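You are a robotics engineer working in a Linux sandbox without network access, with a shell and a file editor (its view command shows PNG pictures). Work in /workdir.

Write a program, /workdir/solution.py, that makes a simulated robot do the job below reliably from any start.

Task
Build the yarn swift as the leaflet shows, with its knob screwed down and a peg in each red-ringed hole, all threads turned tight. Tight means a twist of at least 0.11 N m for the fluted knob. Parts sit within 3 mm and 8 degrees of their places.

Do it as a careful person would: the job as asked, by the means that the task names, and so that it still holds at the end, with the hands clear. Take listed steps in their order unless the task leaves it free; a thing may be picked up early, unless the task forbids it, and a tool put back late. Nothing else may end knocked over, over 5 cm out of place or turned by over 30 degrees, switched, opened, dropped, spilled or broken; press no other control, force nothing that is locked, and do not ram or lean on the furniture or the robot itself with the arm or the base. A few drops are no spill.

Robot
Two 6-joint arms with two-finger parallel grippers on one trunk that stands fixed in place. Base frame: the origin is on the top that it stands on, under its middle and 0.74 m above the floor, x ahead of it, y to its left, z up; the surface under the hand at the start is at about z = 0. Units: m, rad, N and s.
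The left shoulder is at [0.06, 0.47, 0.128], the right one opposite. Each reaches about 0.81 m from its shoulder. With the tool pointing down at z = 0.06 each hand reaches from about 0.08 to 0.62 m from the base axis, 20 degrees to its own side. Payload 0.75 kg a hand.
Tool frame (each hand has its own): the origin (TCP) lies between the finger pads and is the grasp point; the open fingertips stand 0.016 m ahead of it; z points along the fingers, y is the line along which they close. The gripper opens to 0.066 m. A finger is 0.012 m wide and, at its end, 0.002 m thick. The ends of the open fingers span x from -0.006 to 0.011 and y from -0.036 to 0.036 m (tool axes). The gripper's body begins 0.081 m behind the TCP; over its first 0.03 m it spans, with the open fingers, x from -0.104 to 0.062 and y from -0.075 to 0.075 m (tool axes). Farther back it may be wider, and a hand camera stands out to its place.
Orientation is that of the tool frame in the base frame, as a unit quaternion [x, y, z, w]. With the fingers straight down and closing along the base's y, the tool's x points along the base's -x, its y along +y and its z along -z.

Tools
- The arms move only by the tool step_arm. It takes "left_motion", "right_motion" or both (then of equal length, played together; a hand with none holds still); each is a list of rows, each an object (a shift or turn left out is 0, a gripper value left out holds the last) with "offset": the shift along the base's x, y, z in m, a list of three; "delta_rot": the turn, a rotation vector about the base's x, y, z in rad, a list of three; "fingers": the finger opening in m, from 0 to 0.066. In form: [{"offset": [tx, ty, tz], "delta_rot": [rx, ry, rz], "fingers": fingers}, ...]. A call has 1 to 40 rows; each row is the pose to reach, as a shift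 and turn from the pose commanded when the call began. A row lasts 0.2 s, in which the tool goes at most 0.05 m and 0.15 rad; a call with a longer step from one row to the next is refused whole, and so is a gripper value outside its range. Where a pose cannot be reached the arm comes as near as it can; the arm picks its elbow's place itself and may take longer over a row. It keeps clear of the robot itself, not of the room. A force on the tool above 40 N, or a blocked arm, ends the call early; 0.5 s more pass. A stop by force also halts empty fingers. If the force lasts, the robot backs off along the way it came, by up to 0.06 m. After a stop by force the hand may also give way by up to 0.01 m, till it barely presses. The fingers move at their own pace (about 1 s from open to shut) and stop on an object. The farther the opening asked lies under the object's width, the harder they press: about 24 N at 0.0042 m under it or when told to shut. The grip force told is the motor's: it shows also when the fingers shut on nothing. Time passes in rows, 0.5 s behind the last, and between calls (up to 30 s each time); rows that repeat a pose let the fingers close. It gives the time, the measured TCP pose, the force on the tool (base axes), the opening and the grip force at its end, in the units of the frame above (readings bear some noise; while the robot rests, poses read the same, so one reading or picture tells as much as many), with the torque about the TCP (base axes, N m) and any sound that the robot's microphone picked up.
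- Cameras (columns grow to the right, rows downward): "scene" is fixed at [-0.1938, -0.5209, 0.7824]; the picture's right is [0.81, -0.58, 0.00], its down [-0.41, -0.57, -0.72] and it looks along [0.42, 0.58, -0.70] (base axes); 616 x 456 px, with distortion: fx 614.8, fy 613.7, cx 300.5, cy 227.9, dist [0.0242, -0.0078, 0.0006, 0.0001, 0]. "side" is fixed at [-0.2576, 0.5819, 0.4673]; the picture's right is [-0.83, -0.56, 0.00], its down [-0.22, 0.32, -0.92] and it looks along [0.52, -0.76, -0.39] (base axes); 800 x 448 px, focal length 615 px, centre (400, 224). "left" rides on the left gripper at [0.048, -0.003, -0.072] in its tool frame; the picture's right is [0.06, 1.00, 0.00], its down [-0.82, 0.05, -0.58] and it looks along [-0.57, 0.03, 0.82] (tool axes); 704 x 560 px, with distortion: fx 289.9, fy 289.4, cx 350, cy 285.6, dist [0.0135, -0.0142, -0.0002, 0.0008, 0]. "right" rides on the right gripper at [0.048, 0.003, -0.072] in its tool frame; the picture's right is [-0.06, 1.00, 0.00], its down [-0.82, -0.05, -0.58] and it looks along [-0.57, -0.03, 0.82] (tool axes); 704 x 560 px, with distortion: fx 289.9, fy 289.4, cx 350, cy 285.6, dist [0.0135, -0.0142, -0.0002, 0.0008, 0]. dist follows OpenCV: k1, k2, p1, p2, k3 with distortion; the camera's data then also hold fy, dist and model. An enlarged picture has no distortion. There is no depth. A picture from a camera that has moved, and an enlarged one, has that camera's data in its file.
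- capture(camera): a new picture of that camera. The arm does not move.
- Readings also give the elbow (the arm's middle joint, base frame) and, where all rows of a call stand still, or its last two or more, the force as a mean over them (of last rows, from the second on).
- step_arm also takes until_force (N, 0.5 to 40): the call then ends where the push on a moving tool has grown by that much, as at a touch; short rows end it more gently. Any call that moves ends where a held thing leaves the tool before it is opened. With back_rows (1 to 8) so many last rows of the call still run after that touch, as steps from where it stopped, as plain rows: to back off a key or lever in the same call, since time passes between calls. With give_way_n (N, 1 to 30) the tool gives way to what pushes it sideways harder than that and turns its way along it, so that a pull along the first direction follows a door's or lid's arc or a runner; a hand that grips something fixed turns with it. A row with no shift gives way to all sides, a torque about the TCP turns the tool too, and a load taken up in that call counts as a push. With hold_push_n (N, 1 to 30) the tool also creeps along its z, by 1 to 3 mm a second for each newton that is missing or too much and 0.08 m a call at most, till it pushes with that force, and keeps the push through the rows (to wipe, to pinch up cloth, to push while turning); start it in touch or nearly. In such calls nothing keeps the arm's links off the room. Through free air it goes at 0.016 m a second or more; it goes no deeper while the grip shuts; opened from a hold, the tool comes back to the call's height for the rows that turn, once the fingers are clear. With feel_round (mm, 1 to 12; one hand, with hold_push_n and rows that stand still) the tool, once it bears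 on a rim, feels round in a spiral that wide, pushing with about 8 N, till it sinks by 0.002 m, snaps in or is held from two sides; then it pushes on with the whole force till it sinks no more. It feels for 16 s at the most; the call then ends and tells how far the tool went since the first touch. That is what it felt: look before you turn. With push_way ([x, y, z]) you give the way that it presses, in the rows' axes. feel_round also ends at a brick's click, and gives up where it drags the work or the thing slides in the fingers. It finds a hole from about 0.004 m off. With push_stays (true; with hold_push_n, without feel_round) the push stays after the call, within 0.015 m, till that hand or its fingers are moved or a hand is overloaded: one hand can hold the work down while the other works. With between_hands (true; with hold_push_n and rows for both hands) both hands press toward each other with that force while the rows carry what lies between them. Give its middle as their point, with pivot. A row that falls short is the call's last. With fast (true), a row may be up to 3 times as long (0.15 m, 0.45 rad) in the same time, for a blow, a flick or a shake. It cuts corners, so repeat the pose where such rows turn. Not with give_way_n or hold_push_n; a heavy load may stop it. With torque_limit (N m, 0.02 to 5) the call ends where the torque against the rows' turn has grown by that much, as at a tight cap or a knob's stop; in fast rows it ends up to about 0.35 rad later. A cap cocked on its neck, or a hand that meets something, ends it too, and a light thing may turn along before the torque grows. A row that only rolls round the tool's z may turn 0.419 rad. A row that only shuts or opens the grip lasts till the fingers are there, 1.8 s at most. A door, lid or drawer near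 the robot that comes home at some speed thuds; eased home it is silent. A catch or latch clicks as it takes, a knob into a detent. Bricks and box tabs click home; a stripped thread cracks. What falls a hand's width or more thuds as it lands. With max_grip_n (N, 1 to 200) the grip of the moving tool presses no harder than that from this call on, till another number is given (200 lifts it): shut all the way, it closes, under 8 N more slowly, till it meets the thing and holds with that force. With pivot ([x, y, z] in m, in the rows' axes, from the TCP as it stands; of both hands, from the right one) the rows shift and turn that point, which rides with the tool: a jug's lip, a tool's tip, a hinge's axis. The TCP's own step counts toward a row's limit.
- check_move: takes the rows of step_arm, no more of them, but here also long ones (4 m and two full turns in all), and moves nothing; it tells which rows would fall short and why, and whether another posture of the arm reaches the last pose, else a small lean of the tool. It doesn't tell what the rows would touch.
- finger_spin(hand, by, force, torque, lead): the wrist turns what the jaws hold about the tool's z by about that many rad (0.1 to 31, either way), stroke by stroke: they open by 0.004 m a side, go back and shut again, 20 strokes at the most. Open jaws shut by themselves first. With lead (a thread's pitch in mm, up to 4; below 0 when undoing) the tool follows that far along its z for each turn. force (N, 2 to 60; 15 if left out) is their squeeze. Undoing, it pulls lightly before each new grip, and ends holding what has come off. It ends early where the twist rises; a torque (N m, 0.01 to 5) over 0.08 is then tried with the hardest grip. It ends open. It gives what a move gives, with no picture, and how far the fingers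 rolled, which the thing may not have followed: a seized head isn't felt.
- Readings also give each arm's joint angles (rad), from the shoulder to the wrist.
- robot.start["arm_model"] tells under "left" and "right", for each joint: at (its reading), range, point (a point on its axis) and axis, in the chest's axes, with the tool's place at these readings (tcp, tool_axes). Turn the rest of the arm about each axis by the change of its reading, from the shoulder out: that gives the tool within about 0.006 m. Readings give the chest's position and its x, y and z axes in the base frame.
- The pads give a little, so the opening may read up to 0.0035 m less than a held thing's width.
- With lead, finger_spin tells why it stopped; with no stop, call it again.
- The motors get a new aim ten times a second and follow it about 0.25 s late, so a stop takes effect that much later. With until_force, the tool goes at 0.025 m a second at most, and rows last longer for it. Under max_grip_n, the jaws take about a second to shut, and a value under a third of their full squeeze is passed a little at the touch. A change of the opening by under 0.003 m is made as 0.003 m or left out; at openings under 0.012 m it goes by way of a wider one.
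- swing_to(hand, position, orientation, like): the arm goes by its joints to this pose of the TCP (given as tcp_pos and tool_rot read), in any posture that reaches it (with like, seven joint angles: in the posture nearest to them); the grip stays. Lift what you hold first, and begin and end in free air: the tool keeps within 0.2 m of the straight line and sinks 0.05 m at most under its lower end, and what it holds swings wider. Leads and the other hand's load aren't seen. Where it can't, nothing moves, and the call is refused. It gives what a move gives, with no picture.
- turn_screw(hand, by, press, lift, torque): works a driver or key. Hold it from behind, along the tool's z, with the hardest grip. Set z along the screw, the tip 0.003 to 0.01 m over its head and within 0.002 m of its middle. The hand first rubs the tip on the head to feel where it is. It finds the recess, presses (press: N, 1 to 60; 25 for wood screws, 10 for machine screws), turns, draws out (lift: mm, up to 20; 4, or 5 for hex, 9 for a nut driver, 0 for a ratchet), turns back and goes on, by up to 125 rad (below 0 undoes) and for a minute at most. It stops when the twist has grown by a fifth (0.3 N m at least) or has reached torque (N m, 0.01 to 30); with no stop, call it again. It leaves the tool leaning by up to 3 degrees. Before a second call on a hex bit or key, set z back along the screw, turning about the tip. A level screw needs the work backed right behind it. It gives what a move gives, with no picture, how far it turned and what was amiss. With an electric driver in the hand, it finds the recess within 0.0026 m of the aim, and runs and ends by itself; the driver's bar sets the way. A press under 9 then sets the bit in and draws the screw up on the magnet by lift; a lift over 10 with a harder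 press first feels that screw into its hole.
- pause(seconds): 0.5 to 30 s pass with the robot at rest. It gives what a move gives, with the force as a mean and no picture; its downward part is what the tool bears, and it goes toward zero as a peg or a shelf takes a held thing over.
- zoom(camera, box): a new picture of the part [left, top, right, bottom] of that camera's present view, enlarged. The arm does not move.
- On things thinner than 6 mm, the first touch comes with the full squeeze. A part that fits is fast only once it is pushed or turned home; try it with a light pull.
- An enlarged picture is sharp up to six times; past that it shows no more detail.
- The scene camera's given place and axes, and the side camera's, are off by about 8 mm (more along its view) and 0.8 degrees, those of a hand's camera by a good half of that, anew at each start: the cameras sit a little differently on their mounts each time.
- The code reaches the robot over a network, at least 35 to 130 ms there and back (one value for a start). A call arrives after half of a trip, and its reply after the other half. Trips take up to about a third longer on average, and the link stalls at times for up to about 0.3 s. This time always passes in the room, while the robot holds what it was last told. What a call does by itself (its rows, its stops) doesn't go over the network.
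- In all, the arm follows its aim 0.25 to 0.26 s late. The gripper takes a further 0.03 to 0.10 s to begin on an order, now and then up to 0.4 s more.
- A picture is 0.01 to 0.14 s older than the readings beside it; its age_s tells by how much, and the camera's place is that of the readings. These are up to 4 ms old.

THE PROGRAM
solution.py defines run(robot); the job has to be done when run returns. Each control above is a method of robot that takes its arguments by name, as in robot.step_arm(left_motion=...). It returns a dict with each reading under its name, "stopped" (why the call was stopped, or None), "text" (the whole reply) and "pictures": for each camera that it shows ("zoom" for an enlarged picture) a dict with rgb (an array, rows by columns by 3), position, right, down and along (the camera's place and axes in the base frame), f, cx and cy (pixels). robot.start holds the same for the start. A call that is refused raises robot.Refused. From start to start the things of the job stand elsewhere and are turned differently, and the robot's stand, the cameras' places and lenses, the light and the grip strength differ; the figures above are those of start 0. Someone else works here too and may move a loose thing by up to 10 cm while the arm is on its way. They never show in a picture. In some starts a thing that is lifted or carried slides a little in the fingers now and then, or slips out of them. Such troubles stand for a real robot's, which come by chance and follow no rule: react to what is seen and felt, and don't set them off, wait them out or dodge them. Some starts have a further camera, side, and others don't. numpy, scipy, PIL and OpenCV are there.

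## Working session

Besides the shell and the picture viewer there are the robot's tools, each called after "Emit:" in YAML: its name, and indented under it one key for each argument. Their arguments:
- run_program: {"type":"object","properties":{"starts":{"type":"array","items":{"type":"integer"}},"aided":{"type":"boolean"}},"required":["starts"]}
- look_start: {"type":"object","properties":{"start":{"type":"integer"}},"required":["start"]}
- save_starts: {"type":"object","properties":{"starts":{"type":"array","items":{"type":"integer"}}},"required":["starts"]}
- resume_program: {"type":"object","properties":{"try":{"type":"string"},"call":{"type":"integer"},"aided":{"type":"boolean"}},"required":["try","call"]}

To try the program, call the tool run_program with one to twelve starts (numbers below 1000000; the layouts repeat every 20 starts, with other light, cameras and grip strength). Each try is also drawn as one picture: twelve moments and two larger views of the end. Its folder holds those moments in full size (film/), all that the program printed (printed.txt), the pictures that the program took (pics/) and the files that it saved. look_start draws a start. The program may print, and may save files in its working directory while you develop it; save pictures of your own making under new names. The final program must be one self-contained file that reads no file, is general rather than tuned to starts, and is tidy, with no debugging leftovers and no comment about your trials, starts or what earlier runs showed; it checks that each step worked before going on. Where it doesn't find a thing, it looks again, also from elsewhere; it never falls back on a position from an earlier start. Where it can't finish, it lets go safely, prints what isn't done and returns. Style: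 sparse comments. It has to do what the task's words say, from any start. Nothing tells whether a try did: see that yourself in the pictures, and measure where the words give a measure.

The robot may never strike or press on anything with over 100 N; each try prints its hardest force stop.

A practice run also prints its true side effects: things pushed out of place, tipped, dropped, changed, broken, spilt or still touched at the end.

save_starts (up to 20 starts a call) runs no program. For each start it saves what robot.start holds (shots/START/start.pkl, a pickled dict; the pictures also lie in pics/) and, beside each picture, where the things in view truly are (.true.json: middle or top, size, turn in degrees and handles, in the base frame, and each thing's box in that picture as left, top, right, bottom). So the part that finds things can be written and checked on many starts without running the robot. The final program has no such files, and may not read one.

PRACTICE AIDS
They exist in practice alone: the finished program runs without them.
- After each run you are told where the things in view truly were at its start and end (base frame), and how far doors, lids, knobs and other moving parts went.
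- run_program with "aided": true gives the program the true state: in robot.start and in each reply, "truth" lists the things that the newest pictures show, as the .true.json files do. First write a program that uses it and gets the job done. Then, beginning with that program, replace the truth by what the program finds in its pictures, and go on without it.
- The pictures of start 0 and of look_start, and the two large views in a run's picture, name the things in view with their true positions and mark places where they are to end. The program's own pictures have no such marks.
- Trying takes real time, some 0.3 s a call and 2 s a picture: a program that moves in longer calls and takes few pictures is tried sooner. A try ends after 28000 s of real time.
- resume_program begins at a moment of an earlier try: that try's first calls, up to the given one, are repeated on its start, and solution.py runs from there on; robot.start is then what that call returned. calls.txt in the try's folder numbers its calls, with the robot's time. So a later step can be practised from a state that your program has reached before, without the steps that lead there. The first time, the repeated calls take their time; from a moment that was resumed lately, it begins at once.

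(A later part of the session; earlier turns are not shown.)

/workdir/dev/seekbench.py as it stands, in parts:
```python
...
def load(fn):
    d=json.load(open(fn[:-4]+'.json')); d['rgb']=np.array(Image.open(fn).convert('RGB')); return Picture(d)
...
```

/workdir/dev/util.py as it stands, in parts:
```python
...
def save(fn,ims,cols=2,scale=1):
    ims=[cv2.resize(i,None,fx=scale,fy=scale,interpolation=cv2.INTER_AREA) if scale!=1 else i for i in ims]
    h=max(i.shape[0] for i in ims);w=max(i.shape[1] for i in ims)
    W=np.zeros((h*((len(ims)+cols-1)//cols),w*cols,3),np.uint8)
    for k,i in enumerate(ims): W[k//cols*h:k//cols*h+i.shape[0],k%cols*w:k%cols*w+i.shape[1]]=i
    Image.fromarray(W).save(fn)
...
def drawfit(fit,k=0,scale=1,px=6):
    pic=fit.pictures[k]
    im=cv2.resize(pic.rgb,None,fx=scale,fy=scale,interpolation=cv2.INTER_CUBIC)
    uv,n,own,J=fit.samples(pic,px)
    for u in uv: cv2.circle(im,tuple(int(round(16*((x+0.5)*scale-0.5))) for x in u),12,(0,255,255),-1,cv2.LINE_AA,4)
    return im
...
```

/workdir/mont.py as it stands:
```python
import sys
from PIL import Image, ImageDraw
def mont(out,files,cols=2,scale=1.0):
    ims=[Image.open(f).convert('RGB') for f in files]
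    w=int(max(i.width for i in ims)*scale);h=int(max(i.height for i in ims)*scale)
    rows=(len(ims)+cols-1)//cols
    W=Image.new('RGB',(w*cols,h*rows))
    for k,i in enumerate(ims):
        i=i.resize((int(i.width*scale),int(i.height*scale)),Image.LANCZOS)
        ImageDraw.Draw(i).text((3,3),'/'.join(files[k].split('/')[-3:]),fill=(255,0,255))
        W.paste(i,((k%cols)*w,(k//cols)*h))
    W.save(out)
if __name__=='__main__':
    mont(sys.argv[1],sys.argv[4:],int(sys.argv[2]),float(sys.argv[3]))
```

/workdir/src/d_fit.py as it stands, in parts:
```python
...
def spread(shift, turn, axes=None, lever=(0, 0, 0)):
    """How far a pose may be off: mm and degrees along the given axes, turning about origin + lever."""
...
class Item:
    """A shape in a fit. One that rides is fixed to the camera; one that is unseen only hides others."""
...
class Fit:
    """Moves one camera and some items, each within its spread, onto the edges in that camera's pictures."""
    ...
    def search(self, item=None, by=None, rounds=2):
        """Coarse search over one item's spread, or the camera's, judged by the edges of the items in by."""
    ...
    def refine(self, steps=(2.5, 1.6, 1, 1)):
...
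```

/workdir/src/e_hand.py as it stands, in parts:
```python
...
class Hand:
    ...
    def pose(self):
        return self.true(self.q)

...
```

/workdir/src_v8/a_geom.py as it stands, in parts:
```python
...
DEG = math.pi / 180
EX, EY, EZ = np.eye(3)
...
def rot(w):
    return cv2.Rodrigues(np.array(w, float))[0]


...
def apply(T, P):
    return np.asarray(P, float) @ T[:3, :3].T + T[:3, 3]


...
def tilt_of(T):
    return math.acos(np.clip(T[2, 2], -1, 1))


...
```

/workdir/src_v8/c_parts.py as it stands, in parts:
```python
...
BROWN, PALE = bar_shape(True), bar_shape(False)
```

```bash
cd /workdir && cat src/a_geom.py | sed -n 1,160p; cat src/d_fit.py
```

```text
import math
from collections import namedtuple
from contextlib import contextmanager
from itertools import permutations, product

import cv2
import numpy as np
from scipy import ndimage
from scipy.optimize import linprog
from scipy.spatial import ConvexHull
from scipy.spatial.transform import Rotation

MM = 1e-3
DEG = math.pi / 180
EX, EY, EZ = np.eye(3)


# ---------------------------------------------------------------- geometry

def norm(v):
    return float(np.linalg.norm(v))


def unit(v):
    v = np.asarray(v, float)
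    return v / max(norm(v), 1e-12)


def wrap(angle, period=2 * math.pi):
    return (angle + period / 2) % period - period / 2


def heading(angle):
    return np.array([math.cos(angle), math.sin(angle), 0.0])


def rot(w):
    return cv2.Rodrigues(np.array(w, float))[0]


def rotvec(R):
    w = 0.5 * np.array([R[2, 1] - R[1, 2], R[0, 2] - R[2, 0], R[1, 0] - R[0, 1]])
    s, c = norm(w), 0.5 * (R[0, 0] + R[1, 1] + R[2, 2] - 1)
    if c < -0.9:
        return Rotation.from_matrix(R).as_rotvec()
    return w * (math.atan2(s, c) / s if s > 1e-12 else 1.0)


def rot_between(a, b):
    axis = np.cross(a, b)
    return rot(unit(axis) * math.atan2(norm(axis), np.dot(a, b)))


def pose(p=(0, 0, 0), R=None):
    T = np.eye(4)
    T[:3, 3] = p
    if R is not None:
        T[:3, :3] = R
    return T


def flat_pose(p, yaw=0.0):
    return pose(p, rot(EZ * yaw))


def inv(T):
    return np.linalg.inv(T)


def apply(T, P):
    return np.asarray(P, float) @ T[:3, :3].T + T[:3, 3]


def moved(T, d):
    """T shifted by d[:3] and turned by d[3:] about its own origin, in the outer axes."""
    return pose(T[:3, 3] + d[:3], rot(d[3:]) @ T[:3, :3])


def shifted(T, d):
    return pose(T[:3, 3] + d, T[:3, :3])


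def gap(A, B):
    """The d with moved(B, d) == A."""
    return np.r_[A[:3, 3] - B[:3, 3], rotvec(A[:3, :3] @ B[:3, :3].T)]


def yaw_of(T):
    return math.atan2(T[1, 0], T[0, 0])


def tilt_of(T):
    return math.acos(np.clip(T[2, 2], -1, 1))


def turn_about(axis, a, b):
    """The angle that turns a toward b about the axis."""
    return math.atan2(np.linalg.det([axis, a, b]), a @ b - (a @ axis) * (b @ axis))


class Chain:
    """Kinematics of one arm: shoulder yaw and pitch, elbow, and a wrist whose three axes meet."""
    JOINTS = [0, 1, 3, 4, 5, 6]

    def __init__(self, model, chest):
        pick = lambda key: np.array(model[key], float)[self.JOINTS]
        self.q0, self.limits = pick('at'), pick('range')
        self.points = pick('point') + chest
        self.axes = np.array([unit(a) for a in pick('axis')])
        u, _, vt = np.linalg.svd(np.array(model['tool_axes'], float).T)
        self.tool = pose(np.array(model['tcp']) + chest, u @ vt)
        self.sense = np.sign(self.axes[5] @ self.tool[:3, 2])
        self.shoulder, elbow, wrist = self.points[[1, 2, 4]]
        self.wrist = apply(inv(self.tool), wrist)
        self.lengths = norm(elbow - self.shoulder), norm(wrist - elbow)
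        self.straight = self.q0[2] - turn_about(self.axes[2], elbow - self.shoulder, wrist - elbow)

    def frames(self, q):
        R, p = np.eye(3), np.zeros(3)
        points, axes = np.empty((6, 3)), np.empty((6, 3))
        for i in range(6):
            points[i], axes[i] = R @ self.points[i] + p, R @ self.axes[i]
            R = R @ rot(self.axes[i] * (q[i] - self.q0[i]))
            p = points[i] - R @ self.points[i]
        return pose(p, R) @ self.tool, points, axes

    def forward(self, q):
        return self.frames(q)[0]

    def jacobian(self, q):
        T, points, axes = self.frames(q)
        return T, np.vstack([np.cross(axes, T[:3, 3] - points).T, axes.T])

    def stretch(self, T):
        return norm(apply(T, self.wrist) - self.shoulder)

    def inverse(self, goal):
        """Joint angles for this pose with the elbow up, or None."""
        a, b = self.lengths
        reach = apply(goal, self.wrist) - self.shoulder
        cosine = (reach @ reach - a * a - b * b) / (2 * a * b)
        if abs(cosine) > 0.999:
            return None
        q = self.q0.copy()
        q[2] = self.straight + math.acos(cosine)
        q[0] += turn_about(self.axes[0], self.points[4] - self.shoulder, reach)
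        _, points, axes = self.frames(q)
        q[1] += turn_about(axes[1], points[4] - self.shoulder, reach)
        for joint, column in ((3, 2), (4, 2), (5, 0)):
            T, _, axes = self.frames(q)
            q[joint] = wrap(q[joint] + turn_about(axes[joint], T[:3, column], goal[:3, column]))
        return self.polish(goal, q)

    def polish(self, goal, q):
        T, J = self.jacobian(q)
        return q + np.linalg.solve(J.T @ J + 1e-6 * np.eye(6), J.T @ gap(goal, T))
from c_parts import *


# ---------------------------------------------------------------- fitting shapes to pictures

def spread(shift, turn, axes=None, lever=(0, 0, 0)):
    """How far a pose may be off: mm and degrees along the given axes, turning about origin + lever."""
    R = np.eye(3) if axes is None else axes[:3, :3]
    S = np.zeros((6, 6))
    S[:3, :3] = R * (np.ones(3) * shift * MM)
    S[3:, 3:] = R * (np.ones(3) * turn * DEG)
    S[:3, 3:] = np.cross(lever, S[3:, 3:].T).T
    return S


class Item:
    """A shape in a fit. One that rides is fixed to the camera; one that is unseen only hides others."""

    def __init__(self, shape, T, loose=None, rides=False, unseen=False, parent=None):
        self.shape, self.T, self.rides, self.unseen, self.parent = shape, T, rides, unseen, parent
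        self.loose = np.zeros((6, 6)) if loose is None else loose
        self.support, self.shown, self.off = 0.0, 0, np.zeros(6)

    @property
    def lineage(self):
        return [self] + (self.parent.lineage if self.parent else [])

    @property
    def found(self):
        """The knob's flutes stray from its round shape, so less is asked of it."""
        return self.support > (0.37 if self.shape is KNOB and not self.rides else 0.45) and self.shown > 25

    @property
    def missing(self):
        return self.support < 0.3 and self.shown > 40


class Fit:
    """Moves one camera and some items, each within its spread, onto the edges in that camera's pictures."""

    def __init__(self, pictures, items, camera_loose=None):
        self.pictures, self.items = pictures, items
        self.camera = pictures[0].pose
        self.camera_loose = np.zeros((6, 6)) if camera_loose is None else camera_loose
        self.state = np.zeros(6 + 6 * len(items))
        self.rng = np.random.default_rng(0)
        self.covariance = np.eye(len(self.state))

    def visible(self, picture, item, spacing):
        eye = apply(inv(item.T), self.camera[:3, 3])
        points, tangents, _ = item.shape.edges(eye, spacing * max(norm(eye), 0.08) / picture.f[0])
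        points, tangents = apply(item.T, points), tangents @ item.T[:3, :3].T
        keep = picture.inside(picture.project(points))
        for other in self.items:
            if keep.any():
                back = inv(other.T)
                keep[keep] = ~other.shape.hides(apply(back, points[keep]), apply(back, self.camera[:3, 3]),
                                                -0.15 * MM if other is item else 0.3 * MM)
        return points[keep], tangents[keep]

    def samples(self, picture, spacing, chosen=None):
        """Pixels, normals, groups (two an item: edges across and along it) and derivatives by the state."""
        picture.pose = self.camera
        parts = []
        for k, item in enumerate(self.items):
            if item.unseen or (chosen is not None and item not in chosen):
                continue
            P, tangents = self.visible(picture, item, spacing)
            local = apply(inv(self.camera), P)
            by_point = np.zeros((len(P), 2, 3))
            by_point[:, [0, 1], [0, 1]] = 1
            by_point[:, :, 2] = -local[:, :2] / local[:, 2:]
            by_point = (by_point * picture.f[:, None] / local[:, 2, None, None]) @ self.camera[:3, :3].T
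            about = lambda T: np.concatenate([by_point, np.cross((P - T[:3, 3])[:, None], by_point)], axis=2)
            J = np.zeros((len(P), 2, len(self.state)))
            for mover in item.lineage:
                i = 6 + 6 * self.items.index(mover)
                J[:, :, i:i + 6] = about(mover.T) @ mover.loose
            if not item.rides:
                J[:, :, :6] = -about(self.camera) @ self.camera_loose
            t = np.einsum('nij,nj->ni', by_point, tangents)
            normal = np.c_[-t[:, 1], t[:, 0]] / (np.linalg.norm(t, axis=1)[:, None] + 1e-9)
            parts.append((picture.pixels(local), normal, 2 * k + (np.abs(tangents @ item.T[:3, 0]) > 0.8), J))
        return [np.concatenate(column) for column in zip(*parts)]

    def advance(self, d):
        self.state += d
        camera = moved(self.camera, self.camera_loose @ d[:6])
        own = {item: moved(item.T, item.loose @ d[6 + 6 * k:12 + 6 * k]) @ inv(item.T)
               for k, item in enumerate(self.items)}
        for k, item in enumerate(self.items):
            for mover in item.lineage:
                item.T = own[mover] @ item.T
            if item.rides:
                item.T = camera @ inv(self.camera) @ item.T
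            item.off = self.state[6 + 6 * k:12 + 6 * k]
        self.camera = camera
        for picture in self.pictures:
            picture.pose = camera

    def search(self, item=None, by=None, rounds=2):
        """Coarse search over one item's spread, or the camera's, judged by the edges of the items in by."""
        by = by or ([item] if item else [i for i in self.items if not i.rides])
        first = 6 + 6 * self.items.index(item) if item else 0
        span = slice(first, first + 6)
        picture, limit = self.pictures[0], 60.0
        for _ in range(rounds):
            uv, normal, _, J = self.samples(picture, 5, by)
            if len(uv) < 10:
                return self
            pick = self.rng.permutation(len(uv))[:260]
            uv, normal, J = uv[pick], normal[pick], J[pick][:, :, span]
            way = direction_of(*normal.T)
            stiffness = np.einsum('nia,nib->ab', J, J) / len(uv)
            reach = min(limit, math.sqrt(np.linalg.eigvalsh(stiffness)[-1]) + 1e-3)
            best, scale = np.zeros((1, 6)), (1e3 if limit == 60.0 else reach)
            for blur in [b for b in (16, 8, 4, 2) if b <= max(reach / 2, 2)] + [1]:
                root = np.linalg.cholesky(np.linalg.inv(np.eye(6) / 1.4 + stiffness / scale ** 2))
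                count = 5000 if len(best) == 1 else 2000
                scatter = self.rng.normal(size=(count, 6)) @ root.T
                tries = np.vstack([best, best[np.arange(count) % len(best)] + scatter])
                maps = picture.edge_maps(blur)
                u, v = (np.clip((uv[:, i] + 0.5 + tries @ J[:, i].T) / 2, 0, maps.shape[2 - i] - 1).astype(np.int32)
                        for i in (0, 1))
                score = maps[way, v, u].mean(1) - 0.002 * ((tries + self.state[span]) ** 2).sum(1)
                best, scale = tries[np.argsort(-score)[:40]], 0.7 * blur
            d = np.zeros(len(self.state))
            d[span] = best[0]
            self.advance(d)
            limit = 8.0
        return self

    def refine(self, steps=(2.5, 1.6, 1, 1)):
        for step in steps:
            rows = []
            for picture in self.pictures:
                uv, normal, group, J = self.samples(picture, 5)
                if len(uv):
                    rows.append((*picture.find_edges(uv, normal, step), group, np.einsum('ni,nia->na', normal, J)))
            if not rows:
                return self
            offset, strength, glare, group, J = (np.concatenate(column) for column in zip(*rows))
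            d = np.zeros(len(self.state))
            for _ in range(6):
                weight = strength ** 2 / (1 + ((offset - J @ d) / (0.9 * step)) ** 2) ** 2 / step ** 2
                information = J.T @ (J * weight[:, None]) + np.eye(len(d))
                d = np.linalg.solve(information, J.T @ (weight * offset) - self.state)
            self.advance(d)
        self.covariance = np.linalg.inv(information)
        good = (strength > 0.4) & (np.abs(offset - J @ d) < 1.2 * step)
        counts = np.where(glare & ~good, 0.3, 1.0)
        for k, item in enumerate(self.items):
            parts = [group == 2 * k, group == 2 * k + 1, group // 2 == k]
            if not item.unseen:
                item.shown = int(parts[2].sum())
                item.support = min((good[part].sum() / counts[part].sum() for part in parts
                                    if part.sum() >= min(20, item.shown) > 0), default=0.0)
        return self

    @property
    def support(self):
        return sum(item.support * item.shown for item in self.items) / (sum(item.shown for item in self.items) + 1)

    def camera_covariance(self):
        return self.camera_loose @ self.covariance[:6, :6] @ self.camera_loose.T
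```

```bash
cd /workdir && for f in $(grep -l "held thing left" runs/*/printed.txt); do echo "$f $(grep -c 'held thing left' $f) $(grep -c 'Not done' $f)"; done; cat src/b_shape.py; python - <<'E'
import pickle,glob
f=sorted(glob.glob('shots/*/start.pkl'))[0]
d=pickle.load(open(f,'rb'))
import json
print(f)
print(json.dumps(d['arm_model']['left']))
E
```

```text
runs/030_start96/printed.txt 2 1
runs/030_start99/printed.txt 1 1
runs/031_start110/printed.txt 2 0
runs/033_start115/printed.txt 1 1
runs/033_start118/printed.txt 1 0
runs/035_start128/printed.txt 1 0
runs/035_start130/printed.txt 1 8
runs/036_start130/printed.txt 2 0
runs/038_start130/printed.txt 1 0
runs/039_start139/printed.txt 1 0
runs/040_start157/printed.txt 1 0
runs/040_start165/printed.txt 1 0
runs/041_start173/printed.txt 1 0
runs/041_start174/printed.txt 2 0
runs/041_start175/printed.txt 1 0
runs/042_start202/printed.txt 2 1
runs/045_start215/printed.txt 1 0
runs/045_start218/printed.txt 1 0
runs/048_start1036/printed.txt 1 0
runs/059_start3010/printed.txt 2 0
runs/059_start3011/printed.txt 2 0
runs/060_start3014/printed.txt 1 8
from a_geom import *


# ---------------------------------------------------------------- shapes

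class Shape:
    """Convex solids, which hide things, and the edges that show in a picture. Built in mm."""

    def __init__(self):
        self.solids, self.lines, self.circles, self.walls = [], [], [], []

    def box(self, low, high, edges=True):
        low, high = np.array(low) * MM, np.array(high) * MM
        self.solids.append(np.vstack([np.c_[np.eye(3), high], np.c_[-np.eye(3), -low]]))
        if edges:
            self.outline([(x, y, high[2] / MM) for x, y in self.corners(low / MM, high / MM)])
            self.outline([(x, y, low[2] / MM) for x, y in self.corners(low / MM, high / MM)])
            for x, y in self.corners(low / MM, high / MM):
                self.line((x, y, low[2] / MM), (x, y, high[2] / MM))
        return self

    def hull(self, points):
        planes = ConvexHull(np.array(points) * MM).equations * [1, 1, 1, -1]
        self.solids.append(np.unique(planes.round(7), axis=0))
        return self

    @staticmethod
    def corners(low, high):
        return [(low[0], low[1]), (high[0], low[1]), (high[0], high[1]), (low[0], high[1])]

    def line(self, a, b, density=1.0):
        self.lines.append((np.array(a) * MM, np.array(b) * MM, density))
        return self

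    def outline(self, points, density=1.0):
        for a, b in zip(points, points[1:] + points[:1]):
            self.line(a, b, density)
        return self

    def circle(self, centre, radius, density=1.0):
        self.circles.append((np.array(centre) * MM, radius * MM, density))
        return self

    def lathe(self, profile, density=1.0):
        """A turned body about z; the profile lists (radius, height) upward."""
        angle = np.arange(14) * 2 * math.pi / 14
        for (r0, z0), (r1, z1) in zip(profile, profile[1:]):
            if z1 > z0:
                nr, nz = unit([z1 - z0, r0 - r1])
                self.walls.append((r0 * MM, z0 * MM, r1 * MM, z1 * MM, nr, nz, density))
                reach = (nr * r0 * math.cos(math.pi / 14) + nz * z0) * MM
                sides = np.c_[nr * np.cos(angle), nr * np.sin(angle), [nz] * 14, [reach] * 14]
                self.solids.append(np.vstack([sides, [0, 0, 1, z1 * MM], [0, 0, -1, -z0 * MM]]))
        return self

    def edges(self, eye, spacing):
        """Points on the edges as seen from the eye, their tangents and the numbers of their curves."""
        lines = list(self.lines)
        for r0, z0, r1, z1, nr, nz, density in self.walls:
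            c = (nr * r0 + nz * (z0 - eye[2])) / (nr * math.hypot(eye[0], eye[1]) + 1e-9)
            for side in (-1, 1):
                out = heading(math.atan2(eye[1], eye[0]) + side * math.acos(np.clip(c, -1, 1)))
                lines.append((r0 * out + z0 * EZ, r1 * out + z1 * EZ, density * (abs(c) < 0.95)))
        points, tangents, curves = [], [], []
        for k, (a, b, density) in enumerate(lines):
            n = int(norm(b - a) * density / spacing + 0.5)
            points.append(a + np.outer((np.arange(n) + 0.5) / max(n, 1), b - a))
            tangents.append(np.tile(unit(b - a), (n, 1)))
            curves.append(np.full(n, k))
        for k, (centre, radius, density) in enumerate(self.circles):
            n = max(8, int(2 * math.pi * radius * density / spacing))
            t = (np.arange(n) + 0.5) * 2 * math.pi / n
            points.append(centre + radius * np.c_[np.cos(t), np.sin(t), 0 * t])
            tangents.append(np.c_[-np.sin(t), np.cos(t), 0 * t])
            curves.append(np.full(n, len(lines) + k))
        return np.vstack(points), np.vstack(tangents), np.concatenate(curves)

    def hides(self, points, eye, margin=-0.15 * MM):
        hidden = np.zeros(len(points), bool)
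        for planes in self.solids:
            room = planes[:, 3] + margin - points @ planes[:, :3].T
            rate = (eye - points) @ planes[:, :3].T
            t = room / np.where(np.abs(rate) < 1e-12, 1e-12, rate)
            enter = np.where(rate <= -1e-12, t, 0).max(1)
            leave = np.where(rate > -1e-12, t, 1).min(1)
            hidden |= np.maximum(enter, 0) < np.minimum(leave, 1)
        return hidden

    def top(self, T, points):
        """Standing at T, how high it reaches over each of these places; 0 beside it."""
        highest = np.zeros(len(points))
        for planes in self.solids:
            normals = planes[:, :3] @ T[:3, :3].T
            rate = np.where(np.abs(normals[:, 2]) < 1e-9, 1e-9, normals[:, 2])
            z = (planes[:, 3] + normals @ T[:3, 3] - points[:, :2] @ normals[:, :2].T) / rate
            high, low = np.where(rate > 0, z, np.inf).min(1), np.where(rate < 0, z, -np.inf).max(1)
            highest = np.maximum(highest, np.where(high > low, high, 0))
        return highest

    def distance(self, points):
        """A lower bound on each point's distance from the solids."""
        return np.min([(points @ s[:, :3].T - s[:, 3]).max(1) for s in self.solids], axis=0)


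class Picture:
    def __init__(self, data):
        self.rgb = np.ascontiguousarray(data['rgb'][:, :, :3])
        self.height, self.width = self.rgb.shape[:2]
        self.f = np.array([data['f'], data.get('fy', data['f'])])
        self.centre = np.array([data['cx'], data['cy']]) - 0.5
        self.dist = np.array(data['dist'], float) if data.get('dist') is not None else np.zeros(5)
        u, _, vt = np.linalg.svd(np.array([data['right'], data['down'], data['along']], float).T)
        self.given = pose(data['position'], u @ vt)
        self.pose = self.given
        self.cache = {}

    def pixels(self, P):
        """Where points given in the camera's frame show; far outside for those out of view."""
        z = np.maximum(P[..., 2], 1e-4)
        x, y = P[..., 0] / z, P[..., 1] / z
        r2 = np.minimum(x * x + y * y, 3.0)
        k1, k2, p1, p2, k3 = self.dist
        k = 1 + r2 * (k1 + r2 * (k2 + r2 * k3))
        xc, yc = np.clip(x, -2, 2), np.clip(y, -2, 2)
        u = x * k + 2 * p1 * xc * yc + p2 * (r2 + 2 * xc * xc)
        v = y * k + p1 * (r2 + 2 * yc * yc) + 2 * p2 * xc * yc
        return np.stack([u, v], -1) * self.f + self.centre

    def project(self, P):
        return self.pixels(apply(inv(self.pose), P))

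    def inside(self, uv, border=3):
        return ((uv[..., 0] > border) & (uv[..., 0] < self.width - 1 - border) &
                (uv[..., 1] > border) & (uv[..., 1] < self.height - 1 - border))

    def smooth(self, sigma):
        if sigma not in self.cache:
            self.cache[sigma] = cv2.GaussianBlur(self.rgb.astype(np.float32), (0, 0), sigma)
        return self.cache[sigma]

    def sample(self, uv, sigma=0.8):
        uv = uv.astype(np.float32)
        return cv2.remap(self.smooth(sigma), uv[..., 0], uv[..., 1], cv2.INTER_LINEAR,
                         borderMode=cv2.BORDER_REPLICATE)

    def find_edges(self, uv, normal, step):
        """Along each normal: the likeliest edge's offset in pixels, its strength, and whether glare may hide it."""
        along = np.c_[-normal[:, 1], normal[:, 0]]
        s = np.arange(-9, 10) * step * 0.6
        grid = (uv[:, None, None] + s[None, :, None, None] * normal[:, None, None] +
                (np.array([-1.2, 0, 1.2]) * step)[None, None, :, None] * along[:, None, None])
        colour = self.sample(grid.reshape(len(uv), -1, 2), 0.7 * step).reshape(len(uv), -1, 3, 3).mean(2)
        level = colour.mean((1, 2))[:, None] + 30
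        change = colour[:, 2:] - colour[:, :-2]
        grey = change.mean(2, keepdims=True)
        g = np.linalg.norm(grey + 2.0 * (change - grey), axis=2) / level
        a, b, c = g[:, :-2], g[:, 1:-1], g[:, 2:]
        offset = s[2:-2] + 0.3 * step * (a - c) / np.minimum(a - 2 * b + c, -1e-9) * ((b > a) & (b >= c))
        strength = np.where((b > a) & (b >= c), b / (b + 0.08), 0)
        best = np.argmax(strength * np.exp(-0.5 * (offset / (2.5 * step)) ** 2), axis=1)
        rows = np.arange(len(uv))
        return offset[rows, best], strength[rows, best], colour[:, 5:-5].max(2).min(1) > 240

    def edge_maps(self, blur):
        """At half size."""
        if 'edges' not in self.cache:
            half = cv2.resize(self.smooth(0.8), None, fx=0.5, fy=0.5, interpolation=cv2.INTER_AREA)
            self.cache['edges'] = edge_channels(half)
        if ('edges', blur) not in self.cache:
            self.cache['edges', blur] = soften(self.cache['edges'], blur)
        return self.cache['edges', blur]


def edge_channels(image):
    """For eight directions: how strong an edge of that direction is at each pixel."""
    grey = image.mean(2, keepdims=True)
    image = grey + 2.0 * (image - grey)
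    gx, gy = (cv2.Sobel(image, -1, *d, scale=0.25) for d in ((1, 0), (0, 1)))
    xx, yy, xy = (gx * gx).sum(2), (gy * gy).sum(2), (gx * gy).sum(2)
    size = np.sqrt(xx + yy) / (cv2.blur(grey, (7, 7)) + 30)
    size = size ** 2 / (size ** 2 + 0.2 ** 2)
    double = np.arctan2(2 * xy, xx - yy)
    return [size * np.maximum(np.cos(double - k * math.pi / 4), 0) ** 3 for k in range(8)]


def soften(channels, blur):
    reach = np.ones((2 * int(blur / 4) + 1,) * 2, np.uint8)
    maps = [cv2.GaussianBlur(cv2.dilate(m.astype(np.float32), reach), (0, 0), 0.3 + blur / 4) for m in channels]
    maps = np.array([m - 0.6 * cv2.blur(m, (int(11 + 3 * blur),) * 2) for m in maps])
    maps[:, [0, -1]] = maps[:, :, [0, -1]] = 0.05
    return maps


def direction_of(du, dv):
    return np.round(np.arctan2(dv, du) * 8 / math.pi).astype(int) % 8
shots/0/start.pkl
{"at": [1.113, 0.69202, 0.0, 0.52988, 0.00175, 1.94412, 1.1034], "range": [[-3.05433, 3.05433], [-1.81514, 1.22173], [0.0, 0.0], [0.03491, 3.10669], [-3.05433, 3.05433], [-1.8326, 2.19911], [-3.05433, 3.05433]], "point": [[0.06, 0.47, -0.048], [0.06, 0.47, 0.0], [0.06, 0.47, 0.0], [0.1649, 0.2571, 0.193], [0.2479, 0.0885, 0.2614], [0.2894, 0.0042, 0.2956], [0.2881, 0.0065, 0.1909]], "axis": [[0.0, 0.0, -1.0], [0.8971, 0.4419, 0.0], [0.0, 0.0, 0.0], [0.8971, 0.4419, 0.0], [-0.4153, 0.843, -0.3419], [0.8973, 0.4413, -0.0017], [0.0123, -0.0212, 0.9997]], "slides": [false, false, false, false, false, false, false], "tcp": [0.2871, 0.0085, 0.0959], "tool_axes": [[-0.9999, 0.0095, 0.0117], [0.0097, 0.9997, 0.021], [-0.0115, 0.0212, -0.9997]]}
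```

```bash
cd /workdir && sed -n 45,75p runs/060_start3014/calls.txt | cut -c1-200; ls runs/060_start3014/pics | grep png | sed -n 55,100p | tr '\n' ' '; cat dev/harness.py | head -80; cat dev/build.py
```

```text
45 101.9 s capture
46 117.1 s step_arm
47 117.2 s capture
48 119.0 s step_arm
49 119.0 s capture
50 121.6 s step_arm
51 123.0 s step_arm
52 124.8 s step_arm
53 124.8 s capture
54 129.5 s step_arm
55 131.1 s pause
56 132.4 s step_arm
57 134.6 s step_arm
58 134.7 s capture
59 138.9 s swing_to
60 144.3 s step_arm
61 145.1 s swing_to
62 145.2 s zoom
63 149.6 s zoom
64 158.5 s step_arm
65 158.6 s capture
66 165.3 s step_arm
67 165.3 s capture
68 172.5 s step_arm
69 172.6 s capture
70 180.2 s step_arm
71 180.3 s capture
72 186.1 s step_arm
73 186.2 s capture
74 193.8 s step_arm
75 193.8 s capture
154_right.png 157_right.png 159_right.png 161_right.png 164_right.png 166_right.png 169_zoom.png 170_zoom.png 173_left.png 175_left.png 177_left.png 179_left.png 182_left.png 184_left.png 186_left.png 189_left.png 191_left.png 193_left.png 198_right.png 200_right.png 202_right.png 205_right.png 207_right.png 209_right.png 213_left.png 216_left.png 218_left.png 220_left.png 222_left.png 224_left.png 227_left.png 229_left.png 231_left.png 233_left.png 238_right.png 240_right.png 242_right.png 244_right.png 247_right.png 249_right.png 251_right.png 254_zoom.png 255_zoom.png 257_left.png 260_left.png 262_left.png from util import *
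from logrobot import Log
import j_job as J, traceback
from j_job import *
NAMES={'swift base':'base','thick bearing washer':'washer','brown swift arm':'brown','pale swift arm':'pale','fluted knob':'knob','green felt board':'board'}
def truth_world(b,things,only=None):
    for t in things:
        n=NAMES.get(t['name'])
        if n and (only is None or getattr(b,n) in only):
            th=getattr(b,n); c=np.array(t['centre']); yaw=t['yaw']*DEG
            if n=='board': T=flat_pose([c[0],c[1],0],wrap(yaw+90*DEG,math.pi))
            else: T=flat_pose([c[0],c[1],c[2]-th.height/2],yaw*th.is_bar)
            if th.is_bar and t['tilt']:
                R=T[:3,:3]@rot(EX*t['tilt']*DEG*np.sign(T[0,1])); T=pose(c-R[:,2]*0.008,R)
            b.put(th,T); th.lost=False
    if only is None:
        if b.board.T is None:
            c=np.array([t['centre'] for t in things if t['name']=='skein peg']); m=c.mean(0); d=c[c[:,1]>m[1]].mean(0)-m
            b.board.T=flat_pose([m[0]+0.01,m[1],0],math.atan2(d[1],d[0])-math.pi/2); b.board.lost=False
        for p,h in zip(b.pegs,HOLDERS): p.T=b.board.T@pose(h); p.lost=False
def tr(r,*names):
    return [(t['name'].split()[-2][:4],(np.array(t['centre'])*1000).round().astype(int).tolist(),round(t['yaw']),t['tilt']) for t in r.get('truth',[]) if any(n in t['name'] for n in names)]
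def aided_locate(self):
    b=self.bench; robot=self.robot
    if b.board.lost:
        for h in b.hands: h.swing(self.parked(h))
        pic=Picture(robot.capture(camera='scene')['pictures']['scene'])
        truth_world(b,robot.start['truth'])
        uv=pic.project(apply(b.board.T,[(x,y,z) for x in(-.24,.2) for y in(-.38,.38) for z in (0,.05)]))
        lo=np.clip(uv.min(0),0,[pic.width,pic.height]); hi=np.clip(uv.max(0),0,[pic.width,pic.height])
        robot.zoom(camera='scene',box=[int(v) for v in (*lo,*hi)])
        if 'side' in robot.start['pictures']: robot.capture(camera='side')
        for h in b.hands:
            for T in self.viewpoints(h): self.travel(h,T); b.look(h)
    lost=[t for t in b.things if t.lost]
    if lost:
        for h in b.hands: self.park(h)
        r=robot.capture(camera='scene'); truth_world(b,r['truth'],lost)
        print('relocated',[t.name for t in lost],tr(r,*[t.name.split()[0] for t in lost]))
        if any(t.lost for t in lost): raise SystemExit
COUNT=[0]; LINE=[]
def flush():
    if LINE: print(' '.join(LINE)); LINE.clear()
def note(self,kind,*a):
    if kind=='take':
        flush(); t,p=a; LINE.append('%s %s c%.0f t%.0f @%d:'%(t.name.split()[0],p.hand.name[0],p.cost,tilt_of(p.grip@pose(R=DOWN))/DEG,len(self.robot.L)-1))
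    elif kind=='sink': LINE.append('%.0f'%(a[0][2]/MM))
    elif kind=='rests': LINE.append('r%.0f'%(a[0][2]/MM))
    elif kind=='knob': LINE.append('k%.1f'%(a[0]/MM))
    elif kind=='twist': LINE.append('~%.0f'%(a[0]*100))
    elif kind=='seek':
        if a[1]>0.3 and (len(self.robot.L)>20 or a[1]<0.6): LINE.append('{%s %s%.2f %s}'%(a[0].name[:3],a[3].name[0] if a[3] else 'F',a[1],(a[2][:3,3]/MM).round().astype(int).tolist()))
    elif kind=='turn': LINE.append('TURN%.0f'%(a[0]/DEG))
    else: LINE.append(kind+' '+' '.join(map(str,a)))
def watch():
    old=Bench.look; f=open('looks.txt','w')
    def look(self,hand,focus=None,*a,**k):
        before=hand.pose; g0=hand.grip if hand.held else None
        items=old(self,hand,focus,*a,**k); COUNT[0]+=1
        Image.fromarray(drawfit(self.fit)).save('look%03d.jpg'%COUNT[0],quality=85)
        g=gap(hand.pose,before)
        if g0 is not None and hand.held:
            s=gap(hand.grip,g0)
            if norm(s[:3])>2.5*MM or norm(s[3:5])>4*DEG: LINE.append('<slid %s %s L%d>'%((s[:3]/MM).round().astype(int).tolist(),(s[3:]/DEG).round().astype(int).tolist(),COUNT[0]))
        print('look%d @%d %s d=%.1fmm %.1fdeg'%(COUNT[0],len(self.robot.L)-1,hand.name[0],norm(g[:3])*1e3,norm(g[3:])/DEG),' '.join('%s%s:%.2f/%d'%('*'*(t is focus)+'^'*bool(t.hand),t.name[:3],i.support,i.shown) for t,i in items.items() if i.shown>15 or t.hand or t is focus),file=f,flush=True)
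        return items
    Bench.look=look; Worker.note=note
    J.print=lambda *a: LINE.append('!['+' '.join(map(str,a)).replace('Starting over from here: ','')[:110]+' L%d]'%COUNT[0])
class P(pickle.Pickler):
    def persistent_id(s,o):
        if isinstance(o,Log): return 'robot'
        if isinstance(o,Shape):
            for n,v in vars(J).items():
                if v is o: return n
def checkpoint(B,name):
    keep=B.bench.fit,B.bench.picture; B.bench.fit=B.bench.picture=None
    with open(name+'.ck','wb') as f: P(f).dump(B)
    B.bench.fit,B.bench.picture=keep
def restore(robot,fn):
    class U(pickle.Unpickler):
"""Concatenates src/*.py into one file."""
import glob,re,sys
parts=[]
for f in sorted(glob.glob('/workdir/src/*.py')):
    s=open(f).read()
    s=re.sub(r'^from [a-j]_\w+ import \*\n+','',s)
    s=s.replace("    def note(self, *words):\n        pass\n\n","")
    s=''.join(l for l in s.splitlines(True) if not l.strip().startswith('self.note('))
    parts.append(s.strip('\n'))
head='''"""Builds the yarn swift: washer, brown bar, pale bar, knob, four pegs.

Shapes of the parts are fitted to the edges in the pictures. Each picture of a hand's camera corrects the map, the
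true pose of that hand and the place of the part in its fingers.
"""
'''
open(sys.argv[1] if sys.argv[1:] else '/workdir/solution.py','w').write(head+'\n\n\n'.join(parts)+'\n')
```

```bash
cd /workdir && for f in $(grep -l "held thing left" runs/*/printed.txt); do echo "== $f"; grep "held thing left" $f | cut -c1-260 | sed 's/the held thing left the tool; the commanded pose is now the measured one/SLIP/g'; done; python mont.py /tmp/m.png 2 1 runs/060_start3014/pics/082_left.png runs/060_start3014/pics/084_left.png
```

```text
== runs/030_start96/printed.txt
brown r c3 t0 @49: ![stopped in row 6 (right hand): SLIP L20] {bro r0.90 [141, -110, 9]}
pale l c3 t20 @92: ![stopped in row 6 (left hand): SLIP L34] {pal l0.93 [401, 268, 9]}
== runs/030_start99/printed.txt
washer l c4 t0 @17: <slid [1, -4, 1] [-2, -1, 0] L8> ![stopped in row 5 (left hand): SLIP L8] {was l0.80 [414, 222, 9]}
== runs/031_start110/printed.txt
washer l c5 t10 @19: ![stopped in row 8 (left hand): SLIP L8] {was l0.79 [350, 50, 9]}
washer l c5 t10 @35: ![stopped in row 16 (left hand): SLIP L12] {was l0.76 [346, 55, 9]}
== runs/033_start115/printed.txt
brown l c2 t0 @72: ![stopped in row 6 (left hand): SLIP L26] {bro l0.49 [188, 171, 8]} {bro F0.70 [189, 172, 11]}
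== runs/033_start118/printed.txt
peg l c1 t20 @220: <slid [1, 0, 4] [0, 0, 0] L62> ![stopped in row 17 (left hand): SLIP L62] {peg l0.44 [449, 45, 64]} {peg F0.59 [461, 130, 18]}
== runs/035_start128/printed.txt
Starting over from here: stopped in row 6 (left hand): SLIP
== runs/035_start130/printed.txt
Starting over from here: stopped in row 5 (right hand): SLIP
== runs/036_start130/printed.txt
washer l c5 t10 @14: ![stopped in row 6 (left hand): SLIP L6] {was l0.84 [348, 50, 9]}
washer l c5 t10 @27: ![stopped in row 6 (left hand): SLIP L9] {was l0.84 [347, 51, 9]}
== runs/038_start130/printed.txt
pale r c2 t10 @42: ![stopped in row 8 (right hand): SLIP L17] {pal r0.75 [428, -62, 9]}
== runs/039_start139/printed.txt
brown r c2 t0 @47: ![stopped in row 6 (right hand): SLIP L19] {bro r0.70 [149, -104, 9]}
== runs/040_start157/printed.txt
washer l c4 t0 @17: 34 31 19 ![stopped in row 7 (left hand): SLIP L12] {was l0.87 [296, 59, 43]}
== runs/040_start165/printed.txt
pale l c2 t10 @77: ![stopped in row 6 (left hand): SLIP L30] {pal l0.44 [479, 50, 8]} {pal F0.50 [479, 51, 9]} {pal F0.51 [479, 49, 9]}
== runs/041_start173/printed.txt
Starting over from here: stopped in row 7 (right hand): SLIP
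== runs/041_start174/printed.txt
Starting over from here: stopped in row 15 (left hand): SLIP
Starting over from here: stopped in row 5 (left hand): SLIP
== runs/041_start175/printed.txt
Starting over from here: stopped in row 6 (left hand): SLIP
== runs/042_start202/printed.txt
washer l c6 t20 @14: ![stopped in row 5 (left hand): SLIP L7] {was l0.84 [344, 183, 9]} {bro l0.67 [233, 0, 9]}
pale l c2 t20 @123: ![stopped in row 6 (left hand): SLIP L45] {pal l0.42 [473, 1, 9]} {pal F0.37 [476, 6, 6]} {pal F0.54 [473, 5, 11]}
== runs/045_start215/printed.txt
pale l c1 t10 @72: ![stopped in row 4 (left hand): SLIP L29] {pal l0.51 [468, 56, 9]}
== runs/045_start218/printed.txt
pale l c2 t10 @70: ![stopped in row 6 (left hand): SLIP L28] {pal l0.47 [428, 106, 8]} {pal F0.73 [426, 106, 9]}
== runs/048_start1036/printed.txt
Starting over from here: stopped in row 8 (right hand): SLIP
== runs/059_start3010/printed.txt
Starting over from here: stopped in row 11 (right hand): SLIP
Starting over from here: stopped in row 9 (right hand): SLIP
== runs/059_start3011/printed.txt
Starting over from here: stopped in row 10 (left hand): SLIP
Starting over from here: stopped in row 11 (left hand): SLIP
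== runs/060_start3014/printed.txt
Starting over from here: stopped in row 11 (left hand): SLIP
```

View /tmp/m.png

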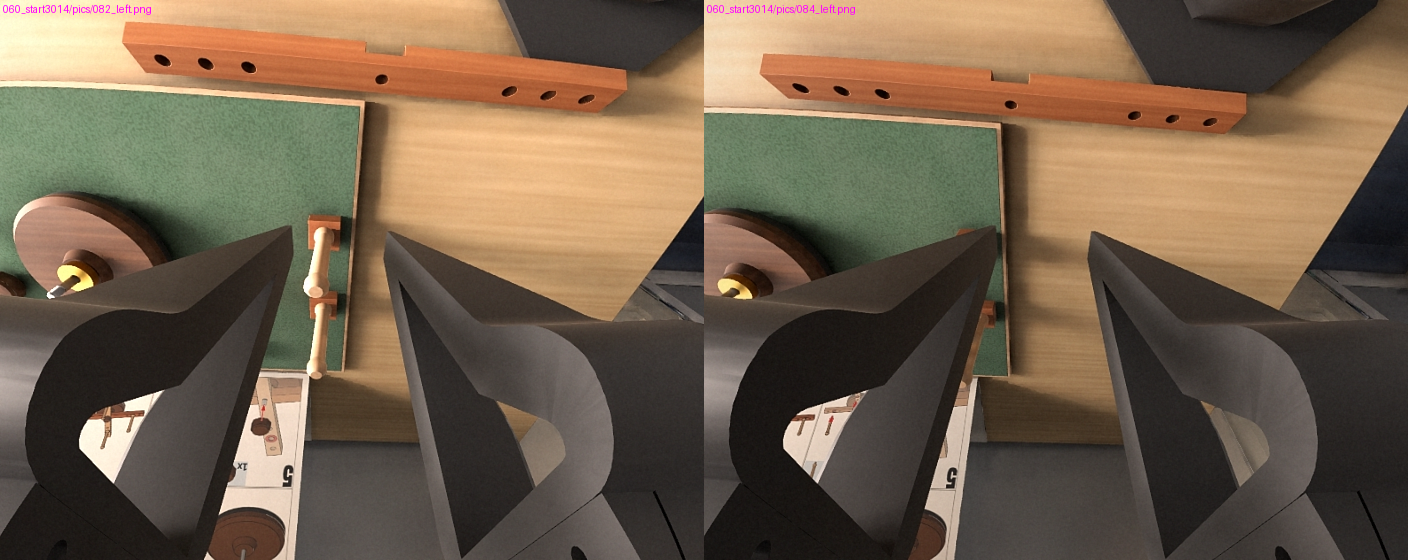

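```bash
cd /workdir && cat dev/util.py; cat runs/060_start3014/pics/082_left.json; sed -n 80,140p dev/harness.py; cat dev/stub.py; cat dev/logrobot.py; cat dev/rp.py; cat dev/picsof.py
```

```text
import sys,json,pickle,glob,os; sys.path[:0]=['/workdir/src','/workdir/dev']
from d_fit import *
from PIL import Image
from scipy.optimize import least_squares
np.set_printoptions(precision=4,suppress=True,linewidth=200)
def load(fn):
    d=json.load(open(fn[:-4]+'.json')); d['rgb']=np.array(Image.open(fn).convert('RGB')); return Picture(d)
def visible(pic,items,k,px=6):
    sh,T=items[k]
    eye=apply(inv(T),pic.pose[:3,3])
    P,Tn,cv=sh.edges(eye,px*norm(eye)/pic.f[0])
    W=apply(T,P); uv=pic.project(W); ok=pic.inside(uv)
    for s2,T2 in items:
        I=inv(T2); ok[ok]&=~s2.hides(apply(I,W[ok]),apply(I,pic.pose[:3,3]))
    return P[ok],Tn[ok],cv[ok]
def draw(pic,items,scale=1,px=6):
    im=cv2.resize(pic.rgb,None,fx=scale,fy=scale,interpolation=cv2.INTER_CUBIC)
    for k in range(len(items)):
        P,_,_=visible(pic,items,k,px)
        for u in pic.project(apply(items[k][1],P)):
            cv2.circle(im,tuple(int(round(16*((x+0.5)*scale-0.5))) for x in u),12,(0,255,255),-1,cv2.LINE_AA,4)
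    return im
def save(fn,ims,cols=2,scale=1):
    ims=[cv2.resize(i,None,fx=scale,fy=scale,interpolation=cv2.INTER_AREA) if scale!=1 else i for i in ims]
    h=max(i.shape[0] for i in ims);w=max(i.shape[1] for i in ims)
    W=np.zeros((h*((len(ims)+cols-1)//cols),w*cols,3),np.uint8)
    for k,i in enumerate(ims): W[k//cols*h:k//cols*h+i.shape[0],k%cols*w:k%cols*w+i.shape[1]]=i
    Image.fromarray(W).save(fn)
def rd(r,h): return pose(r[h+'_tcp_pos'],Rotation.from_quat(r[h+'_tool_rot']).as_matrix())
def runpics(run):
    """[(log index, Picture, last readings)]"""
    L=pickle.load(open(run+'/log.pkl','rb'))
    fs=[f for f in sorted(glob.glob(run+'/pics/*.png'),key=lambda f:int(os.path.basename(f).split('_')[0])) if not os.path.basename(f).startswith('000')]
    out=[];last=L[0][2]
    for i,(name,k,r) in enumerate(L):
        if 'left_tcp_pos' in r: last=r
        if i and r['pictures']: out.append((i,fs[len(out)],k,last))
    return out
def mount(h):
    s=1 if h=='left' else -1
    u,_,vt=np.linalg.svd(np.array([[0.06*s,1,0],[-0.82,0.05*s,-0.58],[-0.57,0.03*s,0.82]]).T)
    return pose([0.048,-0.003*s,-0.072],u@vt)

def drawfit(fit,k=0,scale=1,px=6):
    pic=fit.pictures[k]
    im=cv2.resize(pic.rgb,None,fx=scale,fy=scale,interpolation=cv2.INTER_CUBIC)
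    uv,n,own,J=fit.samples(pic,px)
    for u in uv: cv2.circle(im,tuple(int(round(16*((x+0.5)*scale-0.5))) for x in u),12,(0,255,255),-1,cv2.LINE_AA,4)
    return im
def world0():
    it=[(BASE,flat_pose([0.25,0,0.009])),(WASHER,flat_pose([0.2471,0.1041,0.009])),(BROWN,flat_pose([0.135,0,0.009],-90*DEG)),
        (PALE,flat_pose([0.3602,-0.0423,0.009],93*DEG+0.0045)),(KNOB,flat_pose([0.2847,-0.1565,0.009])),(BOARD,flat_pose([0.26,0,0]))]
    return it+[(PEG,flat_pose(np.array([0.26,0,0])+h)) for h in HOLDERS]
MOUNT=pickle.load(open('/workdir/dev/mount.pkl','rb')) if os.path.exists('/workdir/dev/mount.pkl') else None
def truemount(start,h):
    d=pickle.load(open(f'/workdir/shots/{start}/start.pkl','rb')); pic=Picture(d['pictures'][h]); pic.pose=MOUNT[h]
    return Fit([pic],[Item(fingers_shape(d[h+'_gripper_width']),np.eye(4))],spread(4,0.35)).search().refine().camera
{"position": [0.1828, 0.2961, 0.2842], "right": [-0.0499, 0.9986, -0.0183], "down": [0.8379, 0.0519, 0.5434], "along": [0.5436, 0.0118, -0.8392], "f": 289.9, "cx": 350.0, "cy": 285.6, "fy": 289.4, "dist": [0.0135, -0.0142, -0.0002, 0.0008, 0], "model": "radial", "age_s": 0.023}    class U(pickle.Unpickler):
        def persistent_load(s,n): return robot if n=='robot' else getattr(J,n)
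    return U(open(fn,'rb')).load()
def checkpoints():
    for n in 'fit_washer fit_brown fit_pale fit_knob fit_peg recover'.split():
        def wrap_(f):
            def g(self,*a):
                checkpoint(self,'c%d'%(len(self.robot.L)-1)); return f(self,*a)
            return g
        setattr(Builder,n,wrap_(getattr(Builder,n)))
def drop(name,share,nth=0):
    old=Hand.follow; seen=[]
    def follow(h,poses,**o):
        if h.held and h.held.name.startswith(name) and len(poses)>9 and norm(gap(poses[0],poses[-1])[:2])>0.04:
            seen.append(1)
            if len(seen)==nth+1:
                old(h,poses[:max(1,int(len(poses)*share))],**o); LINE.append('DROP z%.0f'%((h.pose@h.grip)[2,3]/MM))
                h.set_fingers(h.width+8*MM); h.set_fingers(0.); raise Trouble('slipped')
        old(h,poses,**o)
    Hand.follow=follow
def mislead(name,d):
    old=Worker.take; seen=[]
    def take(s,t,plan):
        if t.name.startswith(name) and not seen:
            seen.append(1); t.T=shifted(t.T,d); plan=plan._replace(start=shifted(plan.start,d)); LINE.append('MISLED')
        old(s,t,plan)
    Worker.take=take
def main(robot,aided=False,ck=None,only=None):
    robot=Log(robot); watch(); checkpoints()
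    if aided: Finder.locate=aided_locate
    try:
        B=restore(robot,ck) if ck else Builder(robot)
        if ck and not only and any(h.held and not h.holds(h.held) or h.held and h.width<0.002 for h in B.bench.hands) or ck and any(t.lost for t in B.bench.things): B.recover()
        if only: only(B)
        else: B.build()
    except SystemExit: pass
    finally: flush(); robot.save()
    print('left:',len(B.remaining()),'calls',len(robot.L))
np.set_printoptions(precision=1,suppress=True,linewidth=200)
def inject():
    import fcntl
    with open('/tmp/inject.txt','r+') as f:
        fcntl.flock(f,fcntl.LOCK_EX); lines=f.read().split('\n'); f.seek(0); f.write('\n'.join(lines[1:])); f.truncate()
    print('inject:',lines[0]); exec(lines[0])
import sys; sys.path[:0]=['/workdir/src','/workdir/dev']
from harness import *
def run(robot): main(robot)
import pickle,time
class Log:
    def __init__(s,robot):
        s.robot=robot; s.Refused=robot.Refused; s.start=robot.start; s.L=[]; s.add('start',{},robot.start)
    def add(s,name,k,r):
        d={a:b for a,b in r.items() if a!='pictures'}
        d['pictures']={c:{a:b for a,b in p.items() if a!='rgb'} for c,p in r['pictures'].items()}
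        s.L.append((name,k,d))
    def __getattr__(s,name):
        def f(**k):
            r=getattr(s.robot,name)(**k); s.add(name,k,r); return r
        return f
    def save(s): pickle.dump(s.L,open('log.pkl','wb'))
"""rp.py run ckcall step: replays one step from a checkpoint, printing each sink."""
import sys
from harness import *
from replay import Replay,End
def resume(run,call):
    R=Replay(os.path.abspath(run)); R.k=call; R.n=sum(len(r['pictures']) for _,_,r in R.L[1:call+1])
    return R,restore(R,f'{run}/c{call}.ck')
if __name__=='__main__':
    run,call,step=sys.argv[1],int(sys.argv[2]),sys.argv[3]
    R,B=resume(run,call); b=B.bench
    def note(s,kind,*a):
        if kind=='sink':
            h=next(h for h in b.hands if h.held); m=a[0]/MM
            print(R.k,'miss',m,'in tool',h.pose[:3,:3].T@m*[1,1,0],'grip',h.grip[:3,3]/MM,rotvec(h.grip[:3,:3]@DOWN)/DEG,'tilt %.1f'%(tilt_of(h.held.T)/DEG),'base',b.base.T[:3,3]/MM,'yaw %.1f'%(yaw_of(b.brown.T)/DEG))
    Worker.note=note
    try: getattr(B,step)()
    except (End,Trouble) as e: print('end',e)
"""picsof.py run first last: the pictures taken between two calls."""
import sys,glob,os
run,a,b=sys.argv[1],int(sys.argv[2]),int(sys.argv[3])
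calls=[int(l.split()[0]) for l in open(run+'/calls.txt') if l.split()[-1] in('capture','zoom')]
fs=sorted(f for f in glob.glob(run+'/pics/*.png') if not os.path.basename(f).startswith('000'))
print(' '.join(f for c,f in zip(calls,fs) if a<=c<=b))
```

```bash
cd /workdir && cat > /tmp/t.py <<'E'
import sys; sys.path[:0]=['/workdir/dev']
from util import *
pic=load('/workdir/runs/060_start3014/pics/082_left.png')
ims=[]
for roll in (180,90,-90,140,-140):
    best=None
    for yaw in (-94,):
        R=rot(EZ*yaw*DEG)@rot(EX*roll*DEG)
        T=pose(np.array([0.169,0.32,0.010])-R[:,2]*0.008,R)
        it=Item(BROWN,T,spread((12,12,8),(3,3,3)))
        f=Fit([pic],[it]).search(it).refine()
    print(roll,it.support,it.shown,apply(it.T,EZ*0.008),tilt_of(it.T)/DEG)
    ims.append(drawfit(f,scale=2,px=4)[:300])
save('/tmp/m.png',ims,1)
E
python /tmp/t.py; ls runs/060_start3014/film
```

```text
180 0.463768115942029 172 [0.1666 0.3255 0.039 ] 178.5919784914863
90 0.37974683544303794 201 [0.1712 0.3156 0.0227] 89.30979882710875
-90 0.44785276073619634 287 [0.1782 0.3219 0.0056] 89.02500905125922
140 1.0 161 [0.1649 0.3135 0.0208] 127.30592909542649
-140 0.28089887640449435 158 [0.1639 0.3138 0.014 ] 140.7860544849902
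00_0s.png
01_41s.png
02_93s.png
03_132s.png
04_218s.png
05_327s.png
06_468s.png
07_646s.png
08_906s.png
09_1063s.png
10_1250s.png
11_1430s.png
```

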